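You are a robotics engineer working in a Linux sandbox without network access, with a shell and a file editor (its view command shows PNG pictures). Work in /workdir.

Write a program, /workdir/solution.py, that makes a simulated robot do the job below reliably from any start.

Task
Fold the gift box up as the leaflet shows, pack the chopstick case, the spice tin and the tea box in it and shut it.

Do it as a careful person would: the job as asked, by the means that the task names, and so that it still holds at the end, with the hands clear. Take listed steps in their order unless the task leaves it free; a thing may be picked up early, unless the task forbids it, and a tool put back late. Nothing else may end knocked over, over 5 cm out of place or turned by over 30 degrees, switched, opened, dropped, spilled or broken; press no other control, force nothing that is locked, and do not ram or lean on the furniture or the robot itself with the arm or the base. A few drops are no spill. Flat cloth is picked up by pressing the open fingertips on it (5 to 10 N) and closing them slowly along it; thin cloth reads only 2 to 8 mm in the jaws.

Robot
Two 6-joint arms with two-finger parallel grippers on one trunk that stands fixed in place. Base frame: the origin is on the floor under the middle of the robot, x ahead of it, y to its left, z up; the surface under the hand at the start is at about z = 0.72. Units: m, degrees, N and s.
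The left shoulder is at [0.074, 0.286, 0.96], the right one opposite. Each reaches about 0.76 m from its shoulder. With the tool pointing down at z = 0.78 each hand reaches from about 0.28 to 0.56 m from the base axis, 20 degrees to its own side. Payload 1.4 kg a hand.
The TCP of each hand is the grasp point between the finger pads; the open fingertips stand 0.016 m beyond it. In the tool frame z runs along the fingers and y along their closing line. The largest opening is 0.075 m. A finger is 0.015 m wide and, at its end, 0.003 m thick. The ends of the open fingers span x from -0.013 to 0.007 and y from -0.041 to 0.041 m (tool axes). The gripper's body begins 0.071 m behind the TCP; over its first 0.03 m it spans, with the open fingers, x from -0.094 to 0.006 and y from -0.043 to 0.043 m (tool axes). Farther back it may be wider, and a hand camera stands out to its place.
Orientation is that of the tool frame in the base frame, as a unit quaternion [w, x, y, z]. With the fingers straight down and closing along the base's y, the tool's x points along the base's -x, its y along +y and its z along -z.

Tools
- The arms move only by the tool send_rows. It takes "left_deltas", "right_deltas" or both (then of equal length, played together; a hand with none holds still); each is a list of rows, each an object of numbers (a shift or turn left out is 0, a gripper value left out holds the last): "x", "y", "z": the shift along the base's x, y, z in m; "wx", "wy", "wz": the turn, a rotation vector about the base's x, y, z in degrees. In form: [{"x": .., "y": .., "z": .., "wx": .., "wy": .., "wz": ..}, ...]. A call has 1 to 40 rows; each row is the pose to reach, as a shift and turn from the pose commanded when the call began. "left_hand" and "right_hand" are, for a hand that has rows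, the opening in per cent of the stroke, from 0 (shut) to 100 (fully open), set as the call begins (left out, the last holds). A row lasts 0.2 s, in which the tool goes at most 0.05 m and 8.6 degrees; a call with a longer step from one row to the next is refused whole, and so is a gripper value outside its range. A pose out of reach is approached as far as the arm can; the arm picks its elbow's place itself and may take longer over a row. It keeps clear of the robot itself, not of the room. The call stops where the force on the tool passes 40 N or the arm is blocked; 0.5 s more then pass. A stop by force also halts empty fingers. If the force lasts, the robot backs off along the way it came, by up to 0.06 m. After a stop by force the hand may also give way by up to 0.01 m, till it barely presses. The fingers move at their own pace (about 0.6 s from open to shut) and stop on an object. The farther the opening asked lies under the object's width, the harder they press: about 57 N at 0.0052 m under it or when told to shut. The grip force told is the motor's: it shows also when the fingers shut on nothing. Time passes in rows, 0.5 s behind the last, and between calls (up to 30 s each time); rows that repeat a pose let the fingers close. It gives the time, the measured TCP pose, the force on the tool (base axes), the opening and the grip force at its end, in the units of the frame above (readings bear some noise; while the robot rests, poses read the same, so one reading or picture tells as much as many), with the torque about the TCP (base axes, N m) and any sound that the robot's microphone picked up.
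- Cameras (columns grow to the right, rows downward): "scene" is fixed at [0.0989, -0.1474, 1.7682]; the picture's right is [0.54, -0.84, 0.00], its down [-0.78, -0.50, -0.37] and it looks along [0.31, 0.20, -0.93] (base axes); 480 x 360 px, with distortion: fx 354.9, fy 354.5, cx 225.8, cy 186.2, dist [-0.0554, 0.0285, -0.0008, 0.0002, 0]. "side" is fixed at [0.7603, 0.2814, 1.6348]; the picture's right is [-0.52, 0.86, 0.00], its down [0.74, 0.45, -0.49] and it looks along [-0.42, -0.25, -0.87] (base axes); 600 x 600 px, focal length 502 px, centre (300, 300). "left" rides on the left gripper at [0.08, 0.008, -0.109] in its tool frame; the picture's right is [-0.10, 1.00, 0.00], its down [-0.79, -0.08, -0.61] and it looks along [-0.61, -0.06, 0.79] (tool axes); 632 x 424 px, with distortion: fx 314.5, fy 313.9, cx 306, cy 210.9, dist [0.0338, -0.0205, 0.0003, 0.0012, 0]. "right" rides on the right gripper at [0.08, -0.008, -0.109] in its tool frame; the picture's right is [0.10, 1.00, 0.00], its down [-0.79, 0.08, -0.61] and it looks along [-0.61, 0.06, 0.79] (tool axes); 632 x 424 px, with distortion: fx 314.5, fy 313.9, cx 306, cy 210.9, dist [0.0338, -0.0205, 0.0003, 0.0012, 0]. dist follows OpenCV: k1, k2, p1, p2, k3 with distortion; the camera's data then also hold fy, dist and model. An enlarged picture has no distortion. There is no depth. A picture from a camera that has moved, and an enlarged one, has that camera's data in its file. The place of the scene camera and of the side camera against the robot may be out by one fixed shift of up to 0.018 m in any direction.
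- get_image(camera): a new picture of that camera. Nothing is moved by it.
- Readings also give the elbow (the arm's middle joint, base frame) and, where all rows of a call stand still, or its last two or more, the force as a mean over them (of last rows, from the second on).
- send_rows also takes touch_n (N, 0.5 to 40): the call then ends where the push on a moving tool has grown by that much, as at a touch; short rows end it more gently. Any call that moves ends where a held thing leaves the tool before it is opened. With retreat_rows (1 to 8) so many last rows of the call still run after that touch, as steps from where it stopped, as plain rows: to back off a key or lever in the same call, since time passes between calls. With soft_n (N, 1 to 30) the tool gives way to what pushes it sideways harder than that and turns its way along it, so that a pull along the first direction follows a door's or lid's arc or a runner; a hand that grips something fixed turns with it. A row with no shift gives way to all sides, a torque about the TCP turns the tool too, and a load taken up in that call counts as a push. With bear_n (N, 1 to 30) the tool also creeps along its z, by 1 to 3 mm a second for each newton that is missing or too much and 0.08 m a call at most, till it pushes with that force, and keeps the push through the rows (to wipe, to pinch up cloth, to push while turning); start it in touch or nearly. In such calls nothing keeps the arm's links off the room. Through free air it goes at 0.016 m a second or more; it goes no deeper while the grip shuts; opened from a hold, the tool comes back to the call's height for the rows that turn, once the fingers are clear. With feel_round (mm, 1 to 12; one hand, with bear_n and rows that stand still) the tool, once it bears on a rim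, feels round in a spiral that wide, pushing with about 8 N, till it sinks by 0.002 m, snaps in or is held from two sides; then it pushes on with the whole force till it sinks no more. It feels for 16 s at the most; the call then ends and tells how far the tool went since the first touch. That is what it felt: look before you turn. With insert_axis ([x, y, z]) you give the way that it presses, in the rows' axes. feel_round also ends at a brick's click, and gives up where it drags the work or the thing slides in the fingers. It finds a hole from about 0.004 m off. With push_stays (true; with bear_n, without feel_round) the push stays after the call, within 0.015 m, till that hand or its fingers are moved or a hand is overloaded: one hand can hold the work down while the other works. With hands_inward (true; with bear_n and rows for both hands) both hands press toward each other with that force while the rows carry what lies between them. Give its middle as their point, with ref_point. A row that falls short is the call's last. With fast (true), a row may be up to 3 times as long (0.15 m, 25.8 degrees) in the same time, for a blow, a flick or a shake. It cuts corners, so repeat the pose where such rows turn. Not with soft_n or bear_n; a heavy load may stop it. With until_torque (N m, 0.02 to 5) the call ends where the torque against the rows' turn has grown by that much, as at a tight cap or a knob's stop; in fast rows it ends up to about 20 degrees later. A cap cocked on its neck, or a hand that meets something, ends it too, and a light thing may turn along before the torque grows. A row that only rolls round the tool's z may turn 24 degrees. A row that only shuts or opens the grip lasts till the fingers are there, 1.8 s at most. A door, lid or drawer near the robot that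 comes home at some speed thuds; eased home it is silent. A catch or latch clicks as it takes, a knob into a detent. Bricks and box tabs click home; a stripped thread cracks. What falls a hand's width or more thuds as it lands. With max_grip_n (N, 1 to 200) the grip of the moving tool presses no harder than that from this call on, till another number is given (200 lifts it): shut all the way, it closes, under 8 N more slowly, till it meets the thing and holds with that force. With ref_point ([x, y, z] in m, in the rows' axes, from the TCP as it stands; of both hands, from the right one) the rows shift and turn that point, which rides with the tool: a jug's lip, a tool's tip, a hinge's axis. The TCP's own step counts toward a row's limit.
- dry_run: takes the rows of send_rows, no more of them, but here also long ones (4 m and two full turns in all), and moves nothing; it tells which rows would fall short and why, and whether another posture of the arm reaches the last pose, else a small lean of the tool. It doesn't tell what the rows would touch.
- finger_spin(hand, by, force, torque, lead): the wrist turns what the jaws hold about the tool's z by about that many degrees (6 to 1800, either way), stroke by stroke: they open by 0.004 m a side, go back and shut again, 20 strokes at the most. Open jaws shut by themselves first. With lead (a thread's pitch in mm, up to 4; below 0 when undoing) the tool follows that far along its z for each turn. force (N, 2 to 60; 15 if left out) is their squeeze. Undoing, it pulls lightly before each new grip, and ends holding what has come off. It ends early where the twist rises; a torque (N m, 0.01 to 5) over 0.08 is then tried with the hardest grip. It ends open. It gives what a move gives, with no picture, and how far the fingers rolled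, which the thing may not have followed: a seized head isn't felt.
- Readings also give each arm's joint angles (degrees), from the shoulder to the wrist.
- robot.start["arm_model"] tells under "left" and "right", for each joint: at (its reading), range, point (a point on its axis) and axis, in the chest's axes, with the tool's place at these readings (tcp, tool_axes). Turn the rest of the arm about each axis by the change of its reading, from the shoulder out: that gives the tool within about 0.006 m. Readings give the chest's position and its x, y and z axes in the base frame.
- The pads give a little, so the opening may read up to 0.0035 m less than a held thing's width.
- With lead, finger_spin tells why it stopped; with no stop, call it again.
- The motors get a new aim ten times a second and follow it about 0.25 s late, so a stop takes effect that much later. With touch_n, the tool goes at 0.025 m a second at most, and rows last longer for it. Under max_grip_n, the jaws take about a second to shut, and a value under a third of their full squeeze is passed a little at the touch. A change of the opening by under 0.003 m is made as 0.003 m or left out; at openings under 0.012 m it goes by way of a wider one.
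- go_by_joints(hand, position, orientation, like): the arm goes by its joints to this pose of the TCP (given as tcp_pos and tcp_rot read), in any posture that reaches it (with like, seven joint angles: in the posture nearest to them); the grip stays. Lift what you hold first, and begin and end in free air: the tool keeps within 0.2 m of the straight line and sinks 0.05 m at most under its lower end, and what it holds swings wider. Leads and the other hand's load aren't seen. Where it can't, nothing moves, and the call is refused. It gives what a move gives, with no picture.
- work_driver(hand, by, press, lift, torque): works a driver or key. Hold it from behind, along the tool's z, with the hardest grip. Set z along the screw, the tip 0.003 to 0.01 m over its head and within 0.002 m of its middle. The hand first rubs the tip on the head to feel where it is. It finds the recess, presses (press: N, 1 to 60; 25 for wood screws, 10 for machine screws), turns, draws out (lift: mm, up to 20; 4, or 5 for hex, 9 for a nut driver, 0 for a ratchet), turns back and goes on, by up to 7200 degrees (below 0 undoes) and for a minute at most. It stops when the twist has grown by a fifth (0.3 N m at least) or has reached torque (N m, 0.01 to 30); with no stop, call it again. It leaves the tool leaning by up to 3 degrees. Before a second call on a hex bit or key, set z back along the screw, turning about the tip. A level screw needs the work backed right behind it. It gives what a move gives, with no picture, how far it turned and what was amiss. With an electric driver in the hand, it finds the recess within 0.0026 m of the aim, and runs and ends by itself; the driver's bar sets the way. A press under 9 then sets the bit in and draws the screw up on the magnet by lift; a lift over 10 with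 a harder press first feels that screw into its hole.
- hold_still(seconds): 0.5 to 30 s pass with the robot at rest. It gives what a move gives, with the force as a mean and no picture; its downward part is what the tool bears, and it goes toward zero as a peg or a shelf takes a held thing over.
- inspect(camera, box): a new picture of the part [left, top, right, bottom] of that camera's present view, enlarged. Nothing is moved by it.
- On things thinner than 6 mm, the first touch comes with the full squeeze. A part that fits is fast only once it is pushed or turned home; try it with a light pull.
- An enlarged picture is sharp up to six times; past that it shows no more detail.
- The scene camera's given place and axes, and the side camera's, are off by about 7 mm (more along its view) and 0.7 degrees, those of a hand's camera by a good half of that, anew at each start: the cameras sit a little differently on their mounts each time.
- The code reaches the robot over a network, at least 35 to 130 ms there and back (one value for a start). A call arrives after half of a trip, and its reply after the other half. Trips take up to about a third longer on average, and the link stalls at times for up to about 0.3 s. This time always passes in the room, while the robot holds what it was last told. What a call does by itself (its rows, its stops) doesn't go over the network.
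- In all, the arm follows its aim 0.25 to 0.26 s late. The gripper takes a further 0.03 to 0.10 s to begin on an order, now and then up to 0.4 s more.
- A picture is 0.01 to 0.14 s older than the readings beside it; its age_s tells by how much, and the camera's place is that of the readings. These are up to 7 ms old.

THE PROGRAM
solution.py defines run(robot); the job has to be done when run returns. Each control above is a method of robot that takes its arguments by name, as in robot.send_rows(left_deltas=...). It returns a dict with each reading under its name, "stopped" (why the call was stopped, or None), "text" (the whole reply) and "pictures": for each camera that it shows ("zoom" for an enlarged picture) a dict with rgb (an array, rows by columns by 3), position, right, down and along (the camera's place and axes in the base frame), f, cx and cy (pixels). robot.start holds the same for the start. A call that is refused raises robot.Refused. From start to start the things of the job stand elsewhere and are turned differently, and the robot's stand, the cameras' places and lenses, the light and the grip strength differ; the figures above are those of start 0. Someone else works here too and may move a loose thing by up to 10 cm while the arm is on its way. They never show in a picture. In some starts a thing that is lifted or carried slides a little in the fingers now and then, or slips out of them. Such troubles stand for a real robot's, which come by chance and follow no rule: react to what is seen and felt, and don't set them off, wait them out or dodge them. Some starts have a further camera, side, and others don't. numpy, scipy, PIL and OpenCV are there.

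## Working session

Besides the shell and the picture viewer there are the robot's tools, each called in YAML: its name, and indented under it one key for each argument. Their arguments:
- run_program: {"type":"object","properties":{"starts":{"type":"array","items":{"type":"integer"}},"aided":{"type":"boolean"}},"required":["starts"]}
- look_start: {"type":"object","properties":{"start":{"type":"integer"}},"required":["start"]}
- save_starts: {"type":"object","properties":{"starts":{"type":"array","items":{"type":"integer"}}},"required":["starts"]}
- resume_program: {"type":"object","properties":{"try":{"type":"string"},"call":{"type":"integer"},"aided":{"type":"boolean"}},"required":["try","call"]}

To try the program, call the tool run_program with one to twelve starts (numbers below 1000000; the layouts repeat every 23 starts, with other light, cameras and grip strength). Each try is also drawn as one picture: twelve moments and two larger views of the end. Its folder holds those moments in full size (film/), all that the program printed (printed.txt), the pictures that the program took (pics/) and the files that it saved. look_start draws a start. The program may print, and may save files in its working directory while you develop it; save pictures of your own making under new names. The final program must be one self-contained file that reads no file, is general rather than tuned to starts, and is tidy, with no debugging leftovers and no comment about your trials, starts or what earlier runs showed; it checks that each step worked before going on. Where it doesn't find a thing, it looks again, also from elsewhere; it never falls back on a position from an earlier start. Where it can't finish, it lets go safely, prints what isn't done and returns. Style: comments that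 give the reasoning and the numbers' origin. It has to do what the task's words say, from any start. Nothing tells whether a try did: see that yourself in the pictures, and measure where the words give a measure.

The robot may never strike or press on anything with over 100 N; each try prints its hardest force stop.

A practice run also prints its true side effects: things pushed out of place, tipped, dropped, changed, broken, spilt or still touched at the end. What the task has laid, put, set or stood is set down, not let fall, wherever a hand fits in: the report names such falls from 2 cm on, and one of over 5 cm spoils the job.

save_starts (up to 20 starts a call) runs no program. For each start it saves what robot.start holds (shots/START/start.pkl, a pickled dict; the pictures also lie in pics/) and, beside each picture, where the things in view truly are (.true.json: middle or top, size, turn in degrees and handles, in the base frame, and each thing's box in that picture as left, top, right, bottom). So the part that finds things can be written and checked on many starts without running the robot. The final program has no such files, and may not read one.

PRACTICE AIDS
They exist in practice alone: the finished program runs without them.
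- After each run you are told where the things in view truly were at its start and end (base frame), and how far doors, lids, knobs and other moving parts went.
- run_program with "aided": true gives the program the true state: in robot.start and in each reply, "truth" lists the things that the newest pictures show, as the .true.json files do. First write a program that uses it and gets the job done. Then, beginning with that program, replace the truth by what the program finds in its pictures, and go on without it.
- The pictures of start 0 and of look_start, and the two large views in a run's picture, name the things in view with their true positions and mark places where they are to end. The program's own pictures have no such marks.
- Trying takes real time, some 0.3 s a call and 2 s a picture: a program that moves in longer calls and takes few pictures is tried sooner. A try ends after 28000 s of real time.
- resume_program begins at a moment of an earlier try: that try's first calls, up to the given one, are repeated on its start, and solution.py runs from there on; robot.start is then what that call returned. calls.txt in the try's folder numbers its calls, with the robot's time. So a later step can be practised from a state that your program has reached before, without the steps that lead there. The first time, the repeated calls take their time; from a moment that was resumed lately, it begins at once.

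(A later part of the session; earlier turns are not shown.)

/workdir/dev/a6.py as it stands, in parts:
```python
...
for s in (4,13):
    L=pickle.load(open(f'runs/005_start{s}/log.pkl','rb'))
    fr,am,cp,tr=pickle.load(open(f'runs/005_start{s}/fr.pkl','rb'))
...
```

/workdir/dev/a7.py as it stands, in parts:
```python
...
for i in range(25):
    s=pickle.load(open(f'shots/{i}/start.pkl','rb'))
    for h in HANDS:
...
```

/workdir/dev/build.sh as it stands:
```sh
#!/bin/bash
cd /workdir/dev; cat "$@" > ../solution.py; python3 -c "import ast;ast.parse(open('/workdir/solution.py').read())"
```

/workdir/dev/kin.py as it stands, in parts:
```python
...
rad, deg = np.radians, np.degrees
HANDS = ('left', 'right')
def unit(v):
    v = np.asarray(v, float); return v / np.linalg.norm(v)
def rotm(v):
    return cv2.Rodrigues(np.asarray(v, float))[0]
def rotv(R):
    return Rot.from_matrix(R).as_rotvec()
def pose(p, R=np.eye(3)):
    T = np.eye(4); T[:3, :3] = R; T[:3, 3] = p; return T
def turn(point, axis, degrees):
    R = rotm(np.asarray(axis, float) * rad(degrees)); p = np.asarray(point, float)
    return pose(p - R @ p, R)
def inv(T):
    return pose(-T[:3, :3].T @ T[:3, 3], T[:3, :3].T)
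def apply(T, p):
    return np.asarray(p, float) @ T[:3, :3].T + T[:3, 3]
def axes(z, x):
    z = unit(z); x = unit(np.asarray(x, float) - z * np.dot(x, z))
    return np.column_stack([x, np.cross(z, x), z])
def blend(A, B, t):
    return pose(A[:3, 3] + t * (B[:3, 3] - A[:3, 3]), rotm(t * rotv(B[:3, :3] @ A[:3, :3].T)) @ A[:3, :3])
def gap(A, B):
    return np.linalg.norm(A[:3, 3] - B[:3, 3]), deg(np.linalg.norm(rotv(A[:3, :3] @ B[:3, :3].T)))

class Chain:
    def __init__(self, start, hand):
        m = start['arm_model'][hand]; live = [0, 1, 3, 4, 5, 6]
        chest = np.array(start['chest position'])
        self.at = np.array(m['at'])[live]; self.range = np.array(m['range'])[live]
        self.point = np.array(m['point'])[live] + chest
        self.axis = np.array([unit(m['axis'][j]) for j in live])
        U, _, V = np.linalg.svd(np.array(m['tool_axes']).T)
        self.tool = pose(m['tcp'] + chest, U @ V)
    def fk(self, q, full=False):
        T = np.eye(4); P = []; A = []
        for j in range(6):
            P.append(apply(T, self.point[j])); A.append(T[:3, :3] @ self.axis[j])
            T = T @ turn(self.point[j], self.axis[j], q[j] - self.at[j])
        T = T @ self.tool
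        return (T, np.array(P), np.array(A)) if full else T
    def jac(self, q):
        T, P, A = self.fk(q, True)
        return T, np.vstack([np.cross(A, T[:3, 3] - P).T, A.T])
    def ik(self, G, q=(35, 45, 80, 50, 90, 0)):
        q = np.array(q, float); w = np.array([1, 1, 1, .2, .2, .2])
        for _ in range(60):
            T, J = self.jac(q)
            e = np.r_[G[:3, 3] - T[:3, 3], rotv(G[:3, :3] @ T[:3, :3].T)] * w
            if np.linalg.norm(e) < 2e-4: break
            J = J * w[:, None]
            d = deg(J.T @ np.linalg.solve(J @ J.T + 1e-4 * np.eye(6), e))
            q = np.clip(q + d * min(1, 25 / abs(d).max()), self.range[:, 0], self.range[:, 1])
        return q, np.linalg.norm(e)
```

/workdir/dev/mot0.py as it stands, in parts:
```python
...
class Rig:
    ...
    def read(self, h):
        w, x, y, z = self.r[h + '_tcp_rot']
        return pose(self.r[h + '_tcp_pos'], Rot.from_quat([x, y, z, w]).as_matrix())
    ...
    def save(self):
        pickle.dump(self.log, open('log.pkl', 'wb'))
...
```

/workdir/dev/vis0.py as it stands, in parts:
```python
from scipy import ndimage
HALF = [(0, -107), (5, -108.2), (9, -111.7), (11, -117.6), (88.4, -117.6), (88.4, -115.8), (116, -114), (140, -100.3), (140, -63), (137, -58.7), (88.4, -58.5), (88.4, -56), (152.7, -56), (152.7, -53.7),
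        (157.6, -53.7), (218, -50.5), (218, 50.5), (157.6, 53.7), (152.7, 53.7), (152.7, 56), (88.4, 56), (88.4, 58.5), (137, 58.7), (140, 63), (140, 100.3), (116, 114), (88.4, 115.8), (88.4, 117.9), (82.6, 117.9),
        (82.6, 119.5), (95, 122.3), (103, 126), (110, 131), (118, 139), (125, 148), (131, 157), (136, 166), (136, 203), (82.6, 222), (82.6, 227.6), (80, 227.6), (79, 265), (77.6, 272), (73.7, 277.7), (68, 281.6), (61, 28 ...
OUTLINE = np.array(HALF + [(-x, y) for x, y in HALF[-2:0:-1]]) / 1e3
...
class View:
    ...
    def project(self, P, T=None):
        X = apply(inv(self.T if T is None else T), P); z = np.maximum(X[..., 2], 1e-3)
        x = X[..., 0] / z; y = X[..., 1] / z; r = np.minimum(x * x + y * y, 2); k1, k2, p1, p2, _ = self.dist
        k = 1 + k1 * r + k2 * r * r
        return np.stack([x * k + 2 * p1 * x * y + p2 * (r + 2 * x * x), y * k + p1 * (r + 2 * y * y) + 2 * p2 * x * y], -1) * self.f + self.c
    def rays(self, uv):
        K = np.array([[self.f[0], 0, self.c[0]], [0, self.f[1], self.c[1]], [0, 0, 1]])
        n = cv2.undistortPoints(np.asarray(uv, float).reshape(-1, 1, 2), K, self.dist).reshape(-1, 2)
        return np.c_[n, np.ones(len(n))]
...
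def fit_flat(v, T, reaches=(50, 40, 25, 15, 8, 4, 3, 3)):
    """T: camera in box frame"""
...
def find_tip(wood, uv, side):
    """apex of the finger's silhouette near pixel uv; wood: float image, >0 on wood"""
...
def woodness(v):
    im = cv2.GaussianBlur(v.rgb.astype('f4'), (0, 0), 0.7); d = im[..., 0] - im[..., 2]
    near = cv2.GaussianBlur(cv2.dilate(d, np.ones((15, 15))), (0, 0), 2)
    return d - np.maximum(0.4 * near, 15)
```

```bash
cd /workdir; cat > dev/core.py <<'E'

TABLE = 0.72
TIP = pose([0, 0, 0.016])
STIFF = np.array([80, 80, 80, 15, 10, 10.]) * np.pi / 180
RUB = np.array([0.40, 0.62, 0.62, 0.80, 0.80, 1.0])
RUB_LOAD = np.array([0, 0.09, 0.08, 0.3, 1.1, 0])
SAG = np.array([0, -0.2, -0.12, -0.08, 0, 0])
FLEX = np.array([0, 0.065, 0.03, 0.45, 0.9, 0])
LASH = np.array([0.18, 0.09, 0.03, 0.05, 0.10, 0.11])
DOWN = axes([0, 0, -1], [-1, 0, 0])

class Arm:
    # joint zeros, base shift mm, base turn, camera shift mm, camera turn
    GUESS = np.array([0.] * 6 + [0, 0, 0, 0, -0.9, 0] + [0] * 6)
    SPREAD = np.array([1, 1, 1, 4, 3, 3] + [20, 20, 15, .4, .4, 1] + [3, 3, 4, .4, .4, .4])
    def __init__(self, start, hand):
        self.hand = hand; self.chain = Chain(start, hand); self.s = 1 if hand == 'left' else -1
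        self.cal = self.GUESS.copy(); self.way = np.zeros(6); self.sights = []; self.tips = []
        self.update(start)
        self.sent = self.tcp.copy(); self.goal = self.q.copy(); self.force = np.zeros(3)
        self.mount = inv(self.tcp @ TIP) @ View(start['pictures'][hand]).T
        self.trim = np.zeros(6); self.rub = np.ones(6)
    def update(self, r):
        w, x, y, z = r[self.hand + '_tcp_rot']
        self.tcp = pose(r[self.hand + '_tcp_pos'], Rot.from_quat([x, y, z, w]).as_matrix())
        q = np.array(r[self.hand + '_joint angles'])[[0, 1, 3, 4, 5, 6]]
        self.q = q; self.width = r[self.hand + '_grip_width']; self.felt = np.array(r[self.hand + '_ft_force'])
    def weight(self, q):
        T, P, A = self.chain.fk(q, True)
        at = np.array([P[0], (P[1] + P[2]) / 2, (P[2] + P[3]) / 2, P[4], P[5], apply(T, [-.035, 0, -.085])])
        m = np.array([0, 1.3, .9, .45, .35, .6])
        lever = np.array([m[j:] @ (at[j:] - P[j]) for j in range(6)])
        return 9.81 * (lever[:, 0] * A[:, 1] - lever[:, 1] * A[:, 0])
    def base(self, cal):
        return pose(cal[6:9] / 1e3) @ turn(self.chain.point[0], cal[9:12], 1.)
    def tip_at(self, q, way=0, cal=None, weight=None):
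        cal = self.cal if cal is None else cal
        return self.base(cal) @ self.chain.fk(q + cal[:6] + FLEX * (self.weight(q) if weight is None else weight) - LASH * way) @ TIP
    @property
    def tip(self):
        return self.tip_at(self.q, self.way)
    @property
    def wanted(self):
        return self.tip_at(self.goal)
    def eye(self, cal=None):
        cal = self.cal if cal is None else cal
        return self.mount @ pose(cal[12:15] / 1e3, rotm(rad(cal[15:18])))
    def solve(self, G, q=None):
        G = inv(self.base(self.cal)) @ G @ inv(TIP)
        q = np.array([35, 45, 80, 50, 90, 0.]) if q is None else q
        q, e = self.chain.ik(G, q + self.cal[:6], self.cal[:6])
        return q - self.cal[:6] - FLEX * self.weight(q), e
    def room(self, G, q=None):
        q, e = self.solve(G, q); r = self.chain.range
        return -1 if e > 1e-3 else min((q - r[:, 0]).min(), (r[:, 1] - q).min())
    def calibrate(self):
        def misfit(x):
            r = [(x - self.GUESS) / self.SPREAD]; eye = self.eye(x)
            for q, way, g, T, W in self.sights:
                E = inv(T) @ self.tip_at(q, way, x, g) @ eye
                e = W @ np.r_[E[:3, 3], rotv(E[:3, :3])]
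                r.append(e / (1 + e @ e / 30) ** 0.25)
            for p, ray in self.tips:
                X = apply(inv(eye), p); r.append((X[:2] / X[2] - ray[:2]) / 0.002)
            return np.concatenate(r)
        from scipy.optimize import least_squares
        s = least_squares(misfit, self.cal, method='lm', xtol=1e-4, ftol=1e-4); self.cal = s.x
        return s.fun[18:18 + 6 * len(self.sights)].reshape(-1, 6)

class Rig:
    def __init__(self, robot):
        self.robot = robot; self.arms = {h: Arm(robot.start, h) for h in HANDS}
        self.left, self.right = self.arms.values(); self.calls = 0
        self.fixed = {c: p for c, p in robot.start['pictures'].items()}
    def call(self, name, **kw):
        r = getattr(self.robot, name)(**kw); self.calls += 1
        if 'left_tcp_pos' in r:
            for a in self.arms.values(): a.update(r)
        return r
    def move(self, paths, v=0.15, w=35, grip={}, force={}, rest=1, hold=(), **kw):
        paths = {a: [a.wanted] + ([p] if isinstance(p, np.ndarray) else list(p)) for a, p in paths.items()}
        n = max(2, *map(len, paths.values())); rows = {a: [] for a in paths}
        for p in paths.values(): p += [p[-1]] * (n - len(p))
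        for i in range(n - 1):
            g = np.max([gap(p[i], p[i + 1]) for p in paths.values()], 0)
            k = max(1, int(np.ceil(max(g[0] / v, g[1] / w) / 0.2)))
            for a, p in paths.items(): rows[a] += [blend(p[i], p[i + 1], (j + 1) / k) for j in range(k)]
        for a, Ts in rows.items():
            F0, F1 = a.force, np.asarray(force.get(a, np.zeros(3)), float)
            stuck = a.goal.copy() if F0.any() else a.q - LASH * a.way
            out = []
            for i, T in enumerate(Ts):
                q, e = a.solve(T, a.goal); a.goal = q
                if e > 2e-3: print('   !! unreachable', a.hand, i, e, q)
                going = abs(q - stuck) > 0.12
                a.way = np.where(going, np.sign(q - stuck), a.way); stuck = np.where(going, q, stuck)
                F = F0 + (F1 - F0) * min(1, (i + 1) / min(2, len(Ts)))
                aim = q + SAG + a.trim + a.chain.jac(q)[1][:3].T @ F / STIFF
                out.append(a.chain.fk(aim + a.way * (a.rub * (RUB + RUB_LOAD * abs(a.weight(q))) + LASH)))
            out += [out[-1]] * rest
            if hold: out.append(a.chain.fk(aim) if a in hold else out[-1])
            rows[a] = out; a.force = F1
        return self.play(rows, grip, **kw)
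    def play(self, rows, grip, **kw):
        fine = {a: [a.sent] for a in rows}
        for step in zip(*rows.values()):
            g = np.max([gap(f[-1], T) for f, T in zip(fine.values(), step)], 0)
            k = int(max(g[0] / 0.049, g[1] / 8.4)) + 1
            for f, T in zip(fine.values(), step): f += [blend(f[-1], T, (j + 1) / k) for j in range(k)]
        for i in range(1, len(f), 40):
            args = dict(kw)
            for a, f in fine.items():
                C = a.sent
                args[a.hand + '_deltas'] = [dict(zip(('x', 'y', 'z', 'wx', 'wy', 'wz'), map(float, np.r_[T[:3, 3] - C[:3, 3], deg(rotv(T[:3, :3] @ C[:3, :3].T))]))) for T in f[i:i + 40]]
                if a in grip: args[a.hand + '_hand'] = float(np.clip(grip[a] / 0.075 * 100, 0, 100))
            r = self.call('send_rows', **args)
            for a, f in fine.items(): a.sent = f[i:i + 40][-1]
            extra = [l for l in r['text'].split('\n') if not l.startswith(('time_s', 'left_', 'right_', 'chest', 'left joints allow', 'right joints allow'))]
            if extra or r['stopped']: print('   !', self.calls, extra)
            if r['stopped']:
                for a in rows: a.sent = a.tcp.copy(); a.goal = a.q.copy()
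                break
        return r
    def look(self, arm):
        r = self.call('get_image', camera=arm.hand); v = View(r['pictures'][arm.hand])
        v.T = arm.tip @ arm.eye(); keep(self, arm.hand, r)
        return v

def park(a):
    return pose([.27, .36 * a.s, .9], DOWN)
def sight(g, a, B):
    v = g.look(a)
    T, res, ok, C, _, _ = fit_flat(v, inv(B) @ v.T, (50, 40, 25, 15, 8, 4, 3, 3)[2 * (len(a.sights) > 1):])
    if (ok & (abs(res) < 1.5)).sum() < 70: print('poor sight', ok.sum()); return
    W = np.linalg.cholesky(np.linalg.inv(C + np.diag([.0004 ** 2] * 3 + [.002 ** 2] * 3))).T
    a.sights.append((a.q.copy(), a.way.copy(), a.weight(a.q), B @ T, W))
    return a.calibrate()
def calibrate(g, B):
    g.move({a: pose([.36, .3 * a.s, .84], DOWN) for a in g.arms.values()})
    for a in g.arms.values():
        wood = -1e9
        for k in range(5):
            v = g.look(a); wood = np.maximum(wood, woodness(v))
            P = [np.array([.0055, s * (a.width / 2 + .0015), -.001]) for s in (-1, 1)]
            t = [find_tip(wood, v.project(p, a.eye()), 0) for p in P]
            if all(x is not None for x in t):
                a.tips = list(zip(P, v.rays(t))); break
            g.move({a: pose([.02, .02 * a.s, 0]) @ a.wanted})
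        else: print('no tips')
    g.move({a: park(a) for a in g.arms.values()}, grip={a: 0 for a in g.arms.values()})
    c = apply(B, [0, .05, 0]); rng = np.random.default_rng(0)
    for a in g.arms.values():
        C = []
        while len(C) < 40:
            z = unit([rng.uniform(-.4, .9), -a.s * rng.uniform(-.3, 1.1), -1]); an = rad(rng.uniform(-40, 140))
            R = axes(z, [-np.cos(an), a.s * np.sin(an), 0]); d = R @ [-.4, 0, .9]
            G = pose(c + [*rng.uniform(-.06, .06, 2), 0] - d * rng.uniform(.22, .3) - R @ [.08, 0, -.125], R)
            if d[2] < -.6 and G[2, 3] > .79 and G[1, 3] * a.s > -.1 and G[0, 3] < .48 and a.room(G) > 12: C.append((G, a.solve(G)[0]))
        pick = [min(C, key=lambda c: abs(c[1] - a.q).sum())]
        while len(pick) < 8: pick.append(max(C, key=lambda c: min(np.linalg.norm(c[1] - p[1]) for p in pick)))
        while pick:
            pick.sort(key=lambda c: -abs(c[1] - a.q).max())
            g.move({a: pick.pop()[0]}, v=.2, w=40, rest=2); e = sight(g, a, B)
        print(a.hand, 'cal', a.cal, np.linalg.norm(a.calibrate(), axis=1))
        g.move({a: park(a)}, v=.2, w=40)
E
python3 - <<'E'
s=open('/workdir/dev/kin.py').read()
s=s.replace("def ik(self, G, q=(35, 45, 80, 50, 90, 0)):","def ik(self, G, q=(35, 45, 80, 50, 90, 0), zero=0):").replace("self.range[:, 0], self.range[:, 1])","self.range[:, 0] + zero, self.range[:, 1] + zero)").replace("        self.point = np","        self.range[2, 0] = 18\n        self.point = np")
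open('/workdir/dev/kin.py','w').write(s)
s=open('/workdir/dev/vis0.py').read()
s=s.replace("(80, 227.6), (79, 265), (77.6, 272), (73.7, 277.7), (68, 281.6), (61, 283), (0, 283)","(78.6, 227.6), (78.6, 261), (76.9, 269.3), (72.2, 276.4), (65, 281.1), (56.6, 282.8), (0, 282.8)").replace("(103, 126), (110, 131), (118, 139), (125, 148)","(102.8, 126.4), (109.6, 131.5), (117.5, 139.4), (124.6, 148.3)").replace("(152.7, -56)","(152.7, -56.6)").replace("(152.7, 56)","(152.7, 56.6)")
open('/workdir/dev/vis0.py','w').write(s)
E
cat > dev/dbg.py <<'E'

import builtins, os, time
np.set_printoptions(precision=1, suppress=True, linewidth=200)
def print(*a):
    with open('out.txt', 'a') as f: builtins.print(*a, file=f)
LOG = []
def keep(g, tag, r):
    e = dict(tag=tag, n=g.calls, pic=next(iter(r['pictures'].values())), truth=r.get('truth'), arms={h: dict(tip=a.tip, eye=a.eye(), width=a.width, q=a.q, way=a.way) for h, a in g.arms.items()})
    with open('log.pkl', 'ab') as f: pickle.dump(e, f)
def truth(r):
    return {t['name'].replace('gift box ', ''): t for t in r.get('truth') or []}
def angles(r):
    T = truth(r)
    s = ' '.join('%s=%.0f' % (''.join(w[0] for w in n.split()) if ' ' in n else n, t['now']) for n, t in sorted(T.items()) if abs(t.get('now', 0)) > 0.5)
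    b = T.get('gift box')
    return s + (' | box %d %d %d tilt %s' % (b['centre'][0] * 1e3, b['centre'][1] * 1e3, b['yaw'], b['tilt']) if b else '')
def boxframe(r):
    T = truth(r); b = T['gift box']; yaw = rad(b['yaw'])
    ref = {'front wall': (0, -.056), 'back wall': (0, .056), 'left outer wall': (-.0907, 0), 'right outer wall': (.0907, 0)}
    P = np.array([(0, 0)] + [ref[n] for n in ref if n in T]); Q = np.array([b['centre'][:2]] + [T[n]['pivot'][:2] for n in ref if n in T])
    R = rotm([0, 0, yaw])
    return pose([*(Q - P @ R[:2, :2].T).mean(0), 0.72], R)
def zoom(g, p, size, tag='', cam='side'):
    c = g.fixed[cam]; v = View(c); u = v.project(np.asarray(p, float)); s = c['f'] * size / np.linalg.norm(p - c['position']) / 2; sx = s * v.w / v.h
    r = g.call('inspect', camera=cam, box=[int(max(0, u[0] - sx)), int(max(0, u[1] - s)), int(min(v.w, u[0] + sx)), int(min(v.h, u[1] + s))])
    keep(g, tag, r); return r
def say(g, tag, size=.36, cam='side', at=(0, .03, .04)):
    s = ''
    for a in g.arms.values():
        s += ' %s %s e%s Fz%.0f' % (a.hand[0].upper(), (apply(inv(g.B), a.tip[:3, 3]) * 1e3).round().astype(int), (g.B[:3, :3].T @ (a.tip - a.wanted)[:3, 3] * 1e3).round().astype(int), a.felt[2])
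    r = zoom(g, apply(g.B, at), size, tag, cam) if size else {}
    print('#%d' % g.calls, tag, ' '.join(s.split()), '|', angles(r)); return r
def checkpoint(g, name):
    d = {k: v for k, v in g.__dict__.items() if k not in ('robot', 'arms', 'left', 'right')}
    arms = {h: {k: (v.__dict__ if k == 'chain' else v) for k, v in a.__dict__.items()} for h, a in g.arms.items()}
    pickle.dump((d, arms), open('cp_%s.pkl' % name, 'wb')); print('CHECKPOINT', name, g.calls)
def restore(robot, path):
    d, arms = pickle.load(open('/workdir/runs/' + path, 'rb'))
    g = Rig.__new__(Rig); g.__dict__.update(d); g.robot = robot; g.arms = {}
    for h, s in arms.items():
        a = g.arms[h] = Arm.__new__(Arm); a.__dict__.update(s); a.chain = Chain.__new__(Chain); a.chain.__dict__.update(s['chain'])
    g.left, g.right = g.arms.values()
    return g
def P(g, p, z=(0, 0, -1), x=(0, -1, 0)):
    return g.B @ pose(np.array(p) / 1e3, axes(z, x))
E
cat > dev/e3.py <<'E'
def run(robot):
    g = Rig(robot); g.B = boxframe(robot.start); L, R = g.left, g.right
    calibrate(g, g.B); checkpoint(g, 'cal')
    zl, xl = (.5, .1, -1), (-1, -.3, 0)
    g.move({L: P(g, (0, 0, 60), zl, xl)}); say(g, 'above', 0)
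    for z in (20, 10, 6, 4):
        g.move({L: P(g, (0, 0, z), zl, xl)}, v=.05); say(g, 'z', 0)
    for F in (2, 4, 8):
        g.move({L: P(g, (0, 0, 3), zl, xl)}, v=.05, force={L: [0, 0, -F]}, hold=[L]); say(g, 'F', 0)
    t = rad(30); zr, xr = (-np.sin(t), 0, -np.cos(t)), (0, -1, 0)
    for x0, y0, hx in ((140, -82, 88.4), (140, 82, 88.4)):
        g.move({R: P(g, (x0 + 12, y0, 60), zr, xr)}, grip={R: .04})
        g.move({R: P(g, (x0 + 12, y0, 1.5), zr, xr)}, v=.06); say(g, 'down', 0)
        g.move({R: R.wanted}, force={R: [0, 0, -2]}); say(g, 'press', 0)
        g.move({R: P(g, (x0 - 10, y0, 1.5), zr, xr)}, v=.02, force={R: [0, 0, -2]}); say(g, 'in', .16, at=(x0 / 1e3, y0 / 1e3, 0)); g.look(R)
        g.move({R: P(g, (x0 - 14, y0, 15), zr, xr)}, v=.02); say(g, 'up', .16, at=(x0 / 1e3, y0 / 1e3, 0)); g.look(R)
        g.move({R: [P(g, (x0 + 14, y0, 15), zr, xr), P(g, (x0 + 30, y0, 60), zr, xr)]}, v=.05); say(g, 'off')
E
cat > dev/sheet.py <<'E'
import sys,pickle,glob,numpy as np,cv2
from PIL import Image
# sheet.py run [cols width] [filter: call numbers a-b, or tags]
def load(run):
    L=[];f=open(sorted(glob.glob(f'/workdir/runs/{run}*'))[-1]+'/log.pkl','rb')
    while True:
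        try:L.append(pickle.load(f))
        except EOFError:return L
if __name__=='__main__':
    L=load(sys.argv[1]);cols=int(sys.argv[2]);W=int(sys.argv[3]);F=sys.argv[4:]
    def ok(l):
        for f in F:
            if f.replace('-','').isdigit():
                a=f.split('-')
                if int(a[0])<=l['n']<=int(a[-1]):return True
            elif l['tag'].startswith(f):return True
        return not F
    ims=[];L=[l for l in L if ok(l)];H=int(W*max(l['pic']['rgb'].shape[0]/l['pic']['rgb'].shape[1] for l in L))
    for l in L:
        im=l['pic']['rgb'];im=cv2.resize(im,(W,int(W*im.shape[0]/im.shape[1])),interpolation=cv2.INTER_AREA);im=(255*(im/255)**.7).astype('u1')
        o=np.zeros((H,W,3),'u1');o[:len(im)]=im[:H];cv2.putText(o,'%d %s'%(l['n'],l['tag']),(3,16),0,.55,(255,255,0),2);ims.append(o)
    ims+=[0*ims[0]]*(-len(ims)%cols)
    Image.fromarray(np.vstack([np.hstack(ims[i:i+cols]) for i in range(0,len(ims),cols)])).save('/workdir/dev/t.png')
E
dev/build.sh kin.py vis0.py core.py dbg.py e3.py
```

```text
(no output)
```

run_program:
  starts: [4]
  aided: true

```text
start 4: the program ran to its end; ended at 97 s after 77 calls; force stops 0; side effects: gift box is still touched; picture: runs/006_start4/film.png
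truly, at the start (base frame, m): gift box middle [0.332, 0.069, 0.721], turned -90.0 degrees; chopstick case middle [0.431, 0.337, 0.728], turned 170.0 degrees; gift box inside top [0.336, 0.069, 0.722], turned -90.0 degrees; spice tin middle [0.288, -0.252, 0.729], turned 9.0 degrees; tea box middle [0.471, -0.228, 0.729], turned 17.0 degrees; gift box right inner wall middle [0.332, -0.119, 0.721], turned to 0.0 degrees (shut 90.0, open 0.0); gift box right wall top middle [0.332, -0.087, 0.721], turned to 0.0 degrees (shut 90.0, open 0.0); gift box right outer wall middle [0.332, -0.053, 0.721], turned to -0.0 degrees (shut 90.0, open 0.0); gift box left outer wall middle [0.333, 0.191, 0.721], turned to -0.0 degrees (shut 90.0, open 0.0); gift box left back ear middle [0.418, 0.182, 0.721], turned to 0.0 degrees (shut 90.0, open 0.0); gift box back wall middle [0.419, 0.068, 0.721], turned to -0.0 degrees (shut 90.0, open 0.0); gift box right front ear middle [0.247, -0.044, 0.721], turned to -0.0 degrees (shut 90.0, open 0.0); gift box left wall top middle [0.333, 0.224, 0.721], turned to 0.0 degrees (shut 90.0, open 0.0); gift box right back ear middle [0.417, -0.045, 0.721], turned to 0.0 degrees (shut 90.0, open 0.0); gift box left front ear middle [0.247, 0.182, 0.721], turned to -0.0 degrees (shut 90.0, open 0.0); gift box front wall middle [0.246, 0.069, 0.721], turned to 0.0 degrees (shut 90.0, open 0.0)
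truly, at the end (base frame, m): gift box middle [0.332, 0.069, 0.721], turned -90.0 degrees; chopstick case middle [0.431, 0.337, 0.728], turned 170.0 degrees; gift box inside top [0.336, 0.069, 0.722], turned -90.0 degrees; spice tin middle [0.288, -0.252, 0.729], turned 9.0 degrees; tea box middle [0.471, -0.228, 0.729], turned 17.0 degrees; gift box front wall middle [0.246, 0.069, 0.721], turned to 0.0 degrees (shut 90.0, open 0.0); gift box back wall middle [0.419, 0.068, 0.721], turned to 0.0 degrees (shut 90.0, open 0.0); gift box left outer wall middle [0.333, 0.191, 0.721], turned to 0.0 degrees (shut 90.0, open 0.0); gift box right outer wall middle [0.332, -0.053, 0.721], turned to 0.0 degrees (shut 90.0, open 0.0); gift box left front ear middle [0.247, 0.182, 0.721], turned to 0.0 degrees (shut 90.0, open 0.0); gift box left back ear middle [0.418, 0.181, 0.721], turned to 0.0 degrees (shut 90.0, open 0.0); gift box right back ear middle [0.417, -0.045, 0.721], turned to 0.0 degrees (shut 90.0, open 0.0); gift box right front ear middle [0.247, -0.044, 0.721], turned to 0.0 degrees (shut 90.0, open 0.0); gift box left wall top middle [0.333, 0.224, 0.721], turned to -0.0 degrees (shut 90.0, open 0.0); gift box right inner wall middle [0.332, -0.12, 0.721], turned to -0.0 degrees (shut 90.0, open 0.0); gift box right wall top middle [0.332, -0.087, 0.721], turned to -0.0 degrees (shut 90.0, open 0.0)
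truly, parts that move: gift box right inner wall turns from 90 (shut) to 0 (open) degrees: 0 at the start, 0 to 0 on the way, -0 at the end; gift box right wall top turns from 90 (shut) to 0 (open) degrees: 0 at the start, 0 to 0 on the way, -0 at the end; gift box right outer wall turns from 90 (shut) to 0 (open) degrees: -0 at the start, -0 to -0 on the way, 0 at the end; gift box left outer wall turns from 90 (shut) to 0 (open) degrees: -0 at the start, -0 to -0 on the way, 0 at the end; gift box left back ear turns from 90 (shut) to 0 (open) degrees: 0 at the start, 0 to 0 on the way, 0 at the end; gift box back wall turns from 90 (shut) to 0 (open) degrees: -0 at the start, -0 to -0 on the way, 0 at the end; gift box right front ear turns from 90 (shut) to 0 (open) degrees: -0 at the start, -0 to -0 on the way, 0 at the end; gift box left wall top turns from 90 (shut) to 0 (open) degrees: 0 at the start, 0 to 0 on the way, -0 at the end
```

```bash
cd /workdir; cat runs/006_start4/out.txt; python3 dev/sheet.py 006 4 400 in up 62-100
```

```text
no tips
left cal [ -0.7   0.2   1.2  -7.2  -2.5  -0.7 -21.9  -1.6   5.3  -0.3  -0.8   0.7   4.6   5.2  -8.5  -0.1   0.4   0.4] [1.7 3.4 2.9 3.  2.  1.5 3.9 4.6]
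right cal [-0.1  0.1  0.4  1.9 -0.9  3.6 13.3 -3.  -2.2  0.3 -0.8 -0.1 -3.9  1.6 -3.2 -0.2 -0.3  0.1] [1.8 1.8 3.8 1.9 1.5 2.8 2.2 1. ]
CHECKPOINT cal 47
#48 above L [ 1 -2 59] e[ 0 -2 -2] Fz1 R [430 -64 179] e[ 1 -2 -1] Fz-2 | 
#49 z L [ 0 -1 20] e[ 0 -1 0] Fz2 R [430 -64 179] e[ 1 -2 -1] Fz-2 | 
#50 z L [ 1 0 11] e[ 1 -1 0] Fz2 R [430 -64 179] e[ 1 -2 -1] Fz-2 | 
#51 z L [1 3 8] e[1 3 2] Fz2 R [430 -64 179] e[ 1 -2 -1] Fz-2 | 
#52 z L [0 0 4] e[0 0 0] Fz3 R [430 -64 179] e[ 1 -2 -1] Fz-2 | 
#53 F L [ 1 -1 4] e[ 1 -1 1] Fz3 R [430 -64 179] e[ 1 -2 -1] Fz-1 | 
#54 F L [ 1 -1 4] e[ 1 -1 1] Fz4 R [430 -64 179] e[ 1 -2 -1] Fz-3 | 
#55 F L [0 0 4] e[ 0 -1 1] Fz9 R [430 -64 179] e[ 1 -2 -1] Fz-2 | 
   ! 57 ["right hand out of reach, approached as far as the arm can: row 1 (row 1: the arm would meet the robot's body; short by 0.004 m and 0.0 degrees)"]
#57 down L [0 0 4] e[ 0 -1 1] Fz9 R [153 -83 53] e[ 1 -1 51] Fz3 | 
   ! 58 ["right hand out of reach, approached as far as the arm can: row 1 (row 1: the arm would meet the robot's body; short by 0.005 m and 2.0 degrees)"]
#58 press L [0 0 4] e[ 0 -1 1] Fz9 R [153 -83 51] e[ 1 -1 50] Fz2 | 
#60 in L [0 0 4] e[ 0 -1 1] Fz9 R [132 -81 49] e[ 2 1 47] Fz2 |  | box 332 69 -90 tilt 0
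#63 up L [0 0 4] e[ 0 -1 1] Fz10 R [124 -76 66] e[-2 6 51] Fz-3 |  | box 332 69 -90 tilt 0
#66 off L [0 0 4] e[ 0 -1 1] Fz8 R [163 -76 115] e[-7 6 55] Fz-3 |  | box 332 69 -90 tilt 0
#68 down L [0 0 4] e[ 0 -1 1] Fz9 R [149 83 55] e[-3 1 53] Fz2 | 
#69 press L [0 0 4] e[ 0 -1 1] Fz8 R [153 81 49] e[ 0 0 47] Fz2 | 
#71 in L [0 0 4] e[ 0 -1 1] Fz10 R [131 83 49] e[ 1 2 47] Fz2 |  | box 332 69 -90 tilt 0
#74 up L [0 0 4] e[ 0 -1 1] Fz8 R [125 87 64] e[-1 5 49] Fz-3 |  | box 332 69 -90 tilt 0
#77 off L [0 0 4] e[ 0 -1 1] Fz8 R [165 87 113] e[-5 5 53] Fz-2 |  | box 332 69 -90 tilt 0
```

View /workdir/dev/t.png

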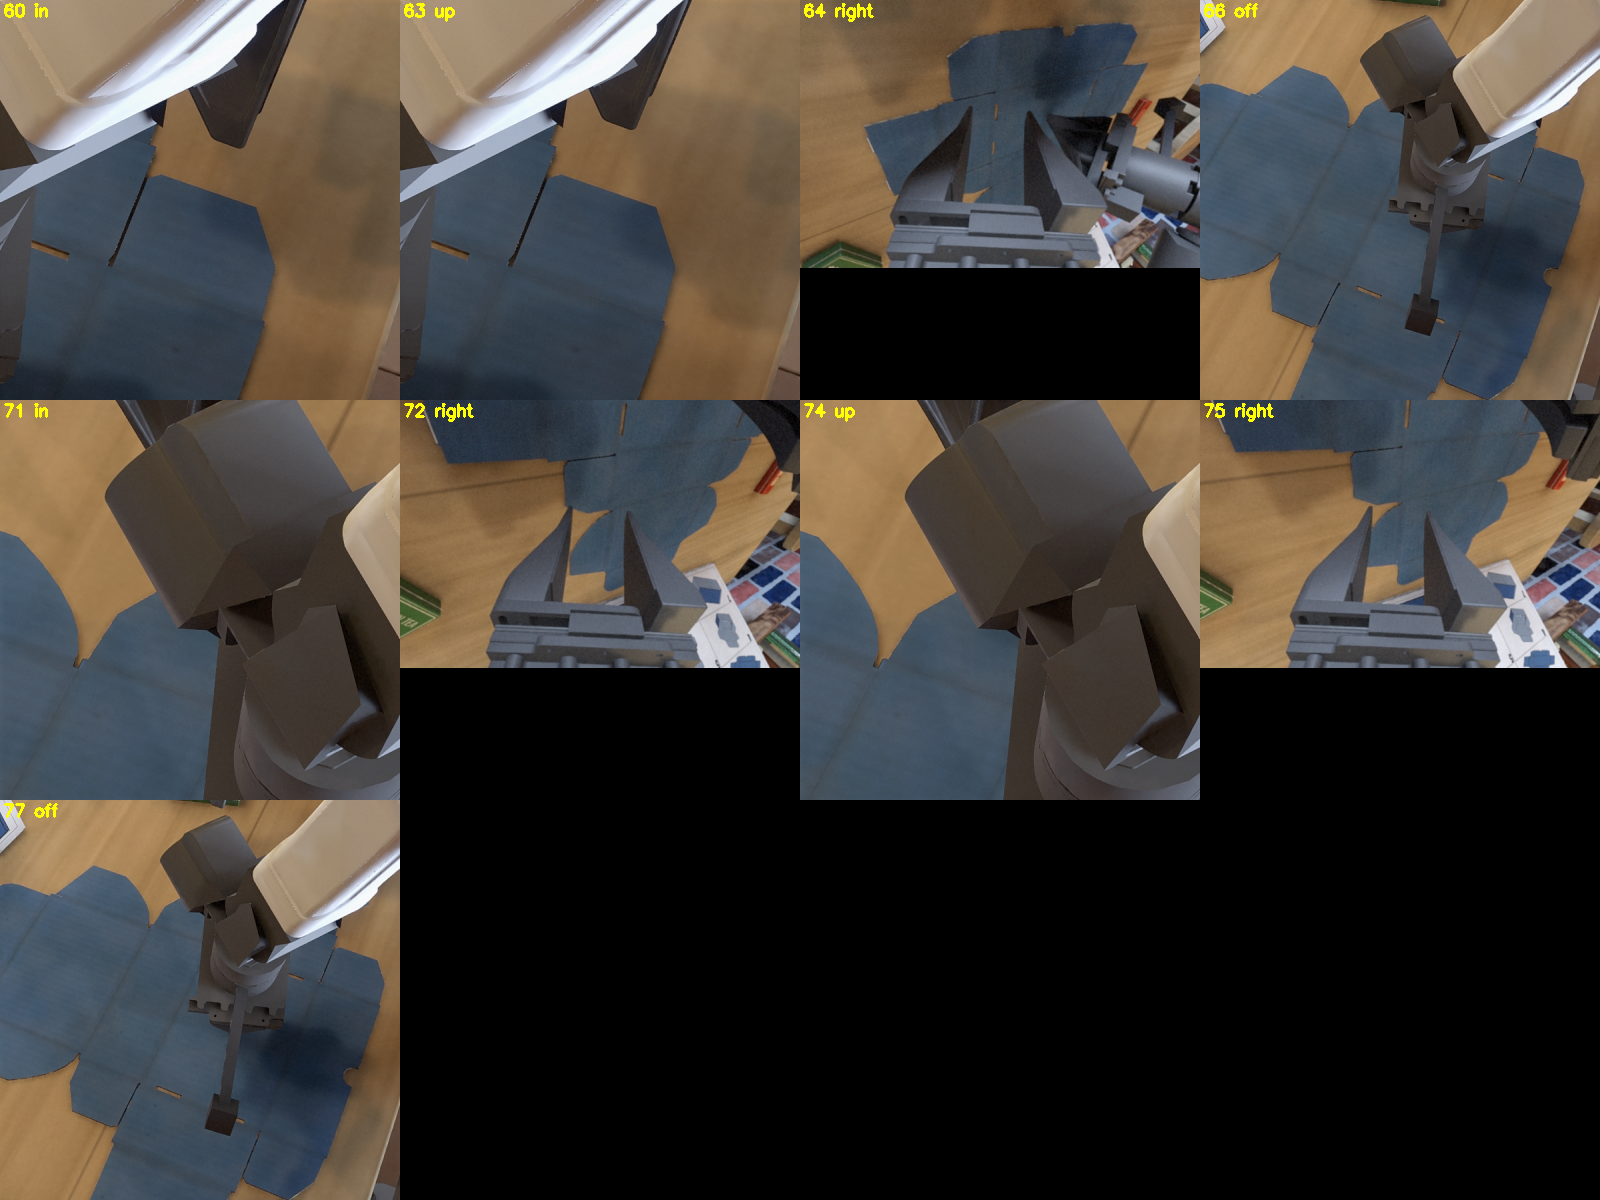

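```bash
cd /workdir
cat > dev/a8.py <<'E'
exec(open('dev/kin.py').read()+open('dev/vis0.py').read())
from PIL import Image
def top(v,z,x0,x1,y1,s):
    X,Y=np.meshgrid(np.arange(x1,x0,-s),np.arange(y1,-y1,-s),indexing='ij')
    uv=v.project(np.stack([X,Y,0*X+z],-1)).astype('f4');im=cv2.remap(v.rgb,uv[...,0],uv[...,1],cv2.INTER_LINEAR)
    im=(255*(im/255)**.6).astype('u1')
    for x in np.arange(-.2,1.01,.1):
        i=int((x1-x)/s)
        if 0<=i<len(im): im[i,::3]=(0,255,0) if round(x*10)%5==0 else 255
    for y in np.arange(-.6,.61,.1): im[::3,int((y1-y)/s)]=(0,255,0) if abs(y)<.01 else 255
    return im
S=[pickle.load(open(f'shots/{i}/start.pkl','rb')) for i in range(24)]
ims=[top(View(s['pictures']['scene']),.72,.1,.95,.66,.0042) for s in S]
for i,m in enumerate(ims):cv2.putText(m,str(i),(3,20),0,.7,(255,255,0),2)
A=np.vstack([np.hstack(ims[r*6:r*6+6]) for r in range(4)])
Bm=np.hstack([top(View(S[i]['pictures'][c]),.893,-.25,.35,.66,.0021) for i,c in((13,'scene'),(5,'scene'),(0,'side'))])
Image.fromarray(np.vstack([A[:,:Bm.shape[1]],Bm[:,:A.shape[1]]])).save('dev/t.png')
E
python3 dev/a8.py
python3 - <<'E'
s=open('/workdir/dev/dbg.py').read()
s=s.replace("x=(0, -1, 0)):\n    return g.B @ pose(np.array(p) / 1e3, axes(z, x))","x=(0, -1, 0), o=(0, 0, 0)):\n    return g.B @ pose(np.array(p) / 1e3, axes(z, x)) @ pose(-np.array(o) / 1e3)")
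open('/workdir/dev/dbg.py','w').write(s)
E
cat > dev/e3.py <<'E'
def run(robot):
    g = restore(robot, '006_start4/cp_cal.pkl'); L, R = g.left, g.right
    zl, xl = (.5, .1, -1), (1, 0, 0)
    g.move({L: P(g, (0, 0, 60), zl, xl)})
    g.move({L: P(g, (0, 0, 4), zl, xl)}, v=.05)
    g.move({L: L.wanted}, force={L: [0, 0, -10]}, hold=[L])
    for x0, y0, t, kind in ((140, 82, 30, 'flat'), (140, 82, 15, 'flat'), (140, 82, 30, 'edge'), (140, 82, 5, 'edge')):
        t = rad(t); zr = (-np.sin(t), 0, -np.cos(t))
        xr, o, w = ((0, -1, 0), (0, -22, 0), .04) if kind == 'flat' else ((-1, 0, 0), (-5, 0, 0), 0)
        Q = lambda dx, z: P(g, (x0 + dx + (kind == 'edge') * 8, y0, z), zr, xr, o)
        g.move({R: Q(10, 40)}, grip={R: w})
        g.move({R: Q(10, 0)}, v=.06); say(g, 'down', 0)
        g.move({R: R.wanted}, force={R: [0, 0, -2]}); say(g, 'press', 0)
        g.move({R: Q(-12, 0)}, v=.02, force={R: [0, 0, -2]}); say(g, 'in', 0); r = g.call('inspect', camera='right', box=[170, 90, 410, 250]); keep(g, 'in', r); print(angles(r))
        g.move({R: Q(-15, 15)}, v=.02); say(g, 'up', 0); r = g.call('inspect', camera='right', box=[170, 90, 410, 250]); keep(g, 'up', r); print(angles(r))
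        g.move({R: [Q(10, 15), Q(10, 40)]}, v=.05)
E
dev/build.sh kin.py vis0.py core.py dbg.py e3.py
```

```text
(no output)
```

View /workdir/dev/t.png

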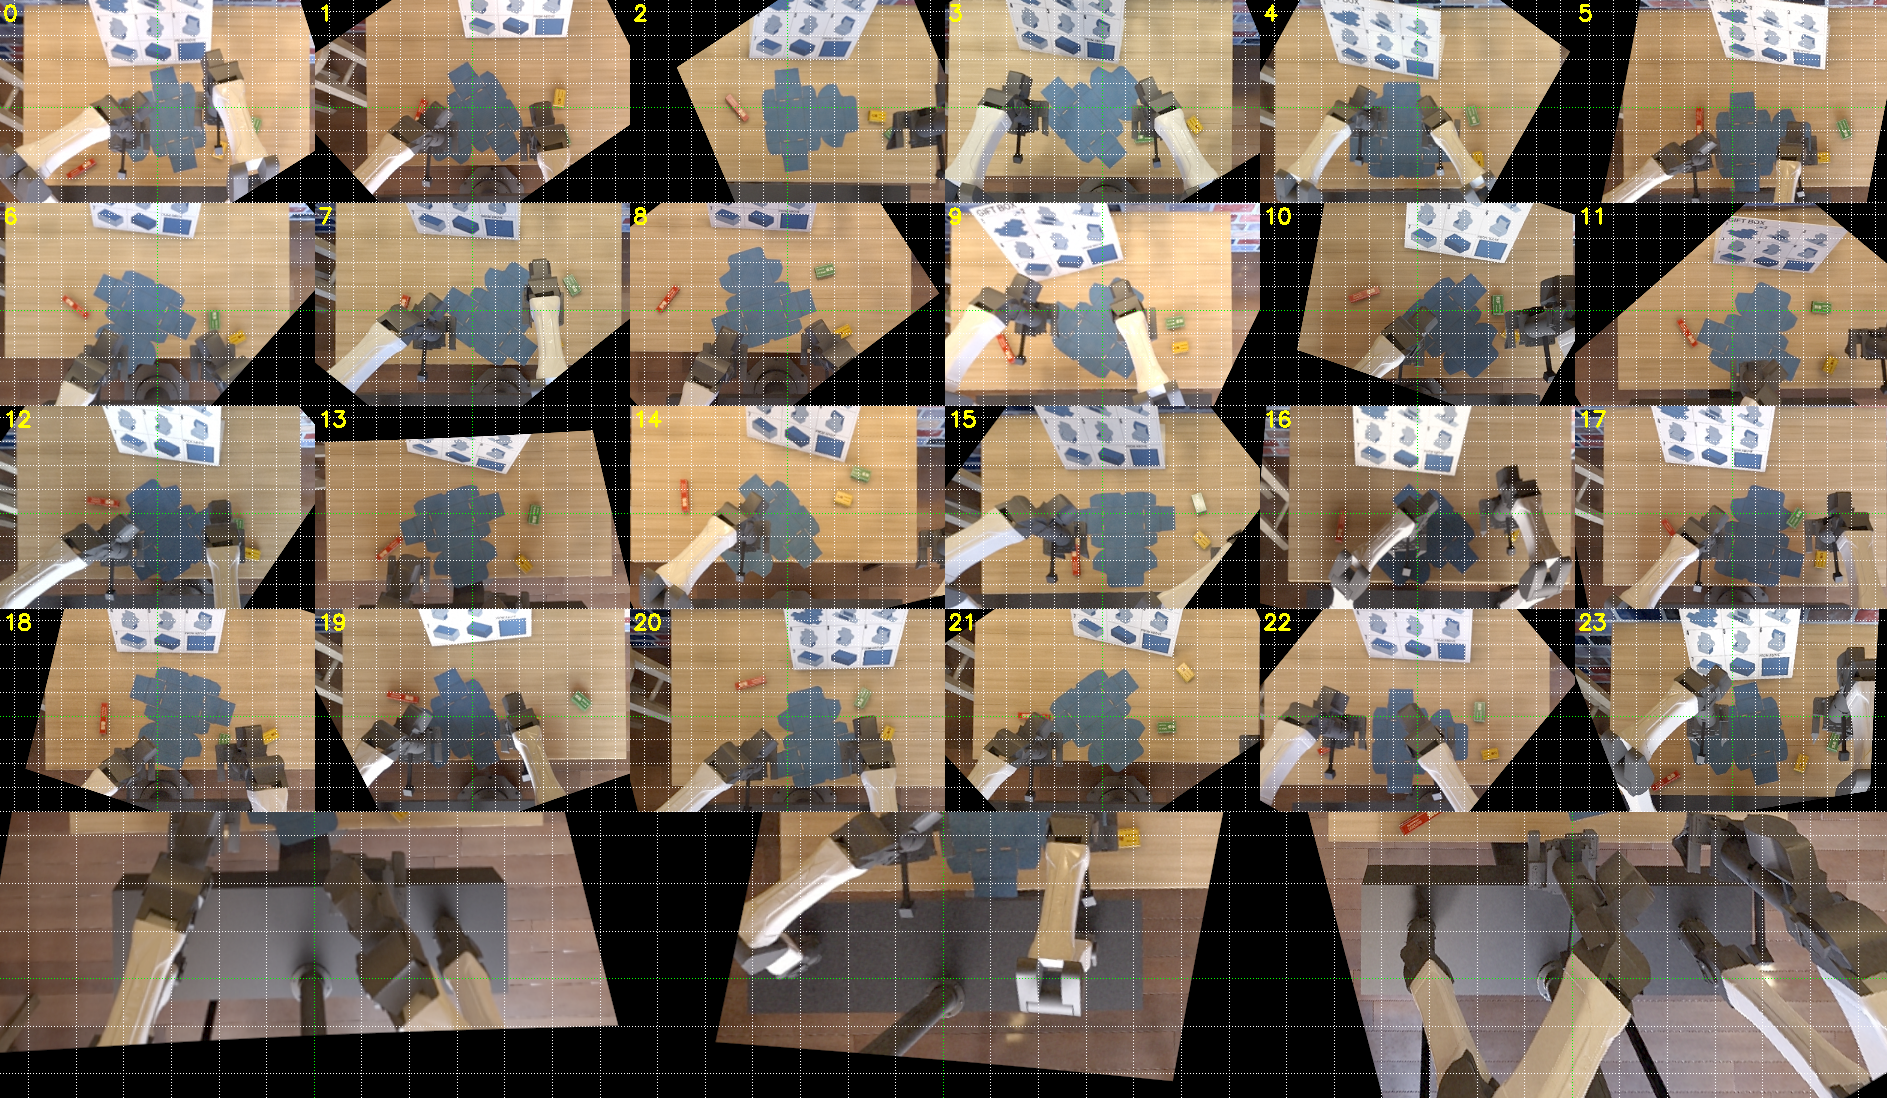

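resume_program:
  try: "006_start4"
  call: 47
  aided: true

```text
start 4: the program ran to its end; ended at 113 s after 35 calls; force stops 0; side effects: gift box is still touched; picture: runs/007_start4/film.png
truly, at the start (base frame, m): gift box middle [0.332, 0.069, 0.721], turned -90.0 degrees; chopstick case middle [0.431, 0.337, 0.728], turned 170.0 degrees; gift box inside top [0.336, 0.069, 0.722], turned -90.0 degrees; spice tin middle [0.288, -0.252, 0.729], turned 9.0 degrees; tea box middle [0.471, -0.228, 0.729], turned 17.0 degrees; gift box right inner wall middle [0.332, -0.119, 0.721], turned to 0.0 degrees (shut 90.0, open 0.0); gift box right wall top middle [0.332, -0.087, 0.721], turned to 0.0 degrees (shut 90.0, open 0.0); gift box right outer wall middle [0.332, -0.053, 0.721], turned to -0.0 degrees (shut 90.0, open 0.0); gift box left outer wall middle [0.333, 0.191, 0.721], turned to -0.0 degrees (shut 90.0, open 0.0); gift box left back ear middle [0.418, 0.182, 0.721], turned to 0.0 degrees (shut 90.0, open 0.0); gift box back wall middle [0.419, 0.068, 0.721], turned to -0.0 degrees (shut 90.0, open 0.0); gift box right front ear middle [0.247, -0.044, 0.721], turned to -0.0 degrees (shut 90.0, open 0.0); gift box left wall top middle [0.333, 0.224, 0.721], turned to 0.0 degrees (shut 90.0, open 0.0); gift box right back ear middle [0.417, -0.045, 0.721], turned to 0.0 degrees (shut 90.0, open 0.0); gift box left front ear middle [0.247, 0.182, 0.721], turned to -0.0 degrees (shut 90.0, open 0.0); gift box front wall middle [0.246, 0.069, 0.721], turned to 0.0 degrees (shut 90.0, open 0.0)
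truly, at the end (base frame, m): gift box middle [0.337, 0.066, 0.721], turned -90.0 degrees; chopstick case middle [0.431, 0.337, 0.728], turned 170.0 degrees; gift box inside top [0.341, 0.066, 0.722], turned -90.0 degrees; spice tin middle [0.288, -0.252, 0.729], turned 9.0 degrees; tea box middle [0.471, -0.228, 0.729], turned 17.0 degrees; gift box right back ear middle [0.422, -0.048, 0.722], turned to 1.4 degrees (shut 90.0, open 0.0); gift box front wall middle [0.25, 0.066, 0.721], turned to 0.0 degrees (shut 90.0, open 0.0); gift box right wall top middle [0.337, -0.09, 0.721], turned to -0.0 degrees (shut 90.0, open 0.0); gift box back wall middle [0.424, 0.066, 0.721], turned to -0.0 degrees (shut 90.0, open 0.0); gift box right outer wall middle [0.337, -0.056, 0.721], turned to 0.0 degrees (shut 90.0, open 0.0); gift box right inner wall middle [0.337, -0.123, 0.721], turned to -0.0 degrees (shut 90.0, open 0.0); gift box left outer wall middle [0.337, 0.188, 0.721], turned to 0.0 degrees (shut 90.0, open 0.0); gift box right lid wing middle [0.511, -0.04, 0.721], turned to 0.0 degrees (shut 90.0, open 0.0); gift box left front ear middle [0.251, 0.179, 0.721], turned to 0.0 degrees (shut 90.0, open 0.0); gift box left back ear middle [0.422, 0.179, 0.721], turned to 0.0 degrees (shut 90.0, open 0.0); gift box left wall top middle [0.337, 0.221, 0.721], turned to -0.0 degrees (shut 90.0, open 0.0)
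truly, parts that move: gift box right inner wall turns from 90 (shut) to 0 (open) degrees: 0 at the start, 0 to 0 on the way, -0 at the end; gift box right wall top turns from 90 (shut) to 0 (open) degrees: 0 at the start, 0 to 0 on the way, -0 at the end; gift box right outer wall turns from 90 (shut) to 0 (open) degrees: -0 at the start, -0 to -0 on the way, 0 at the end; gift box left outer wall turns from 90 (shut) to 0 (open) degrees: -0 at the start, -0 to -0 on the way, 0 at the end; gift box left back ear turns from 90 (shut) to 0 (open) degrees: 0 at the start, 0 to 0 on the way, 0 at the end; gift box back wall turns from 90 (shut) to 0 (open) degrees: -0 at the start, -0 to -0 on the way, -0 at the end; gift box right front ear turns from 90 (shut) to 0 (open) degrees: -0 at the start, -0 to -0 on the way, 0 at the end; gift box left wall top turns from 90 (shut) to 0 (open) degrees: 0 at the start, 0 to 0 on the way, -0 at the end
```

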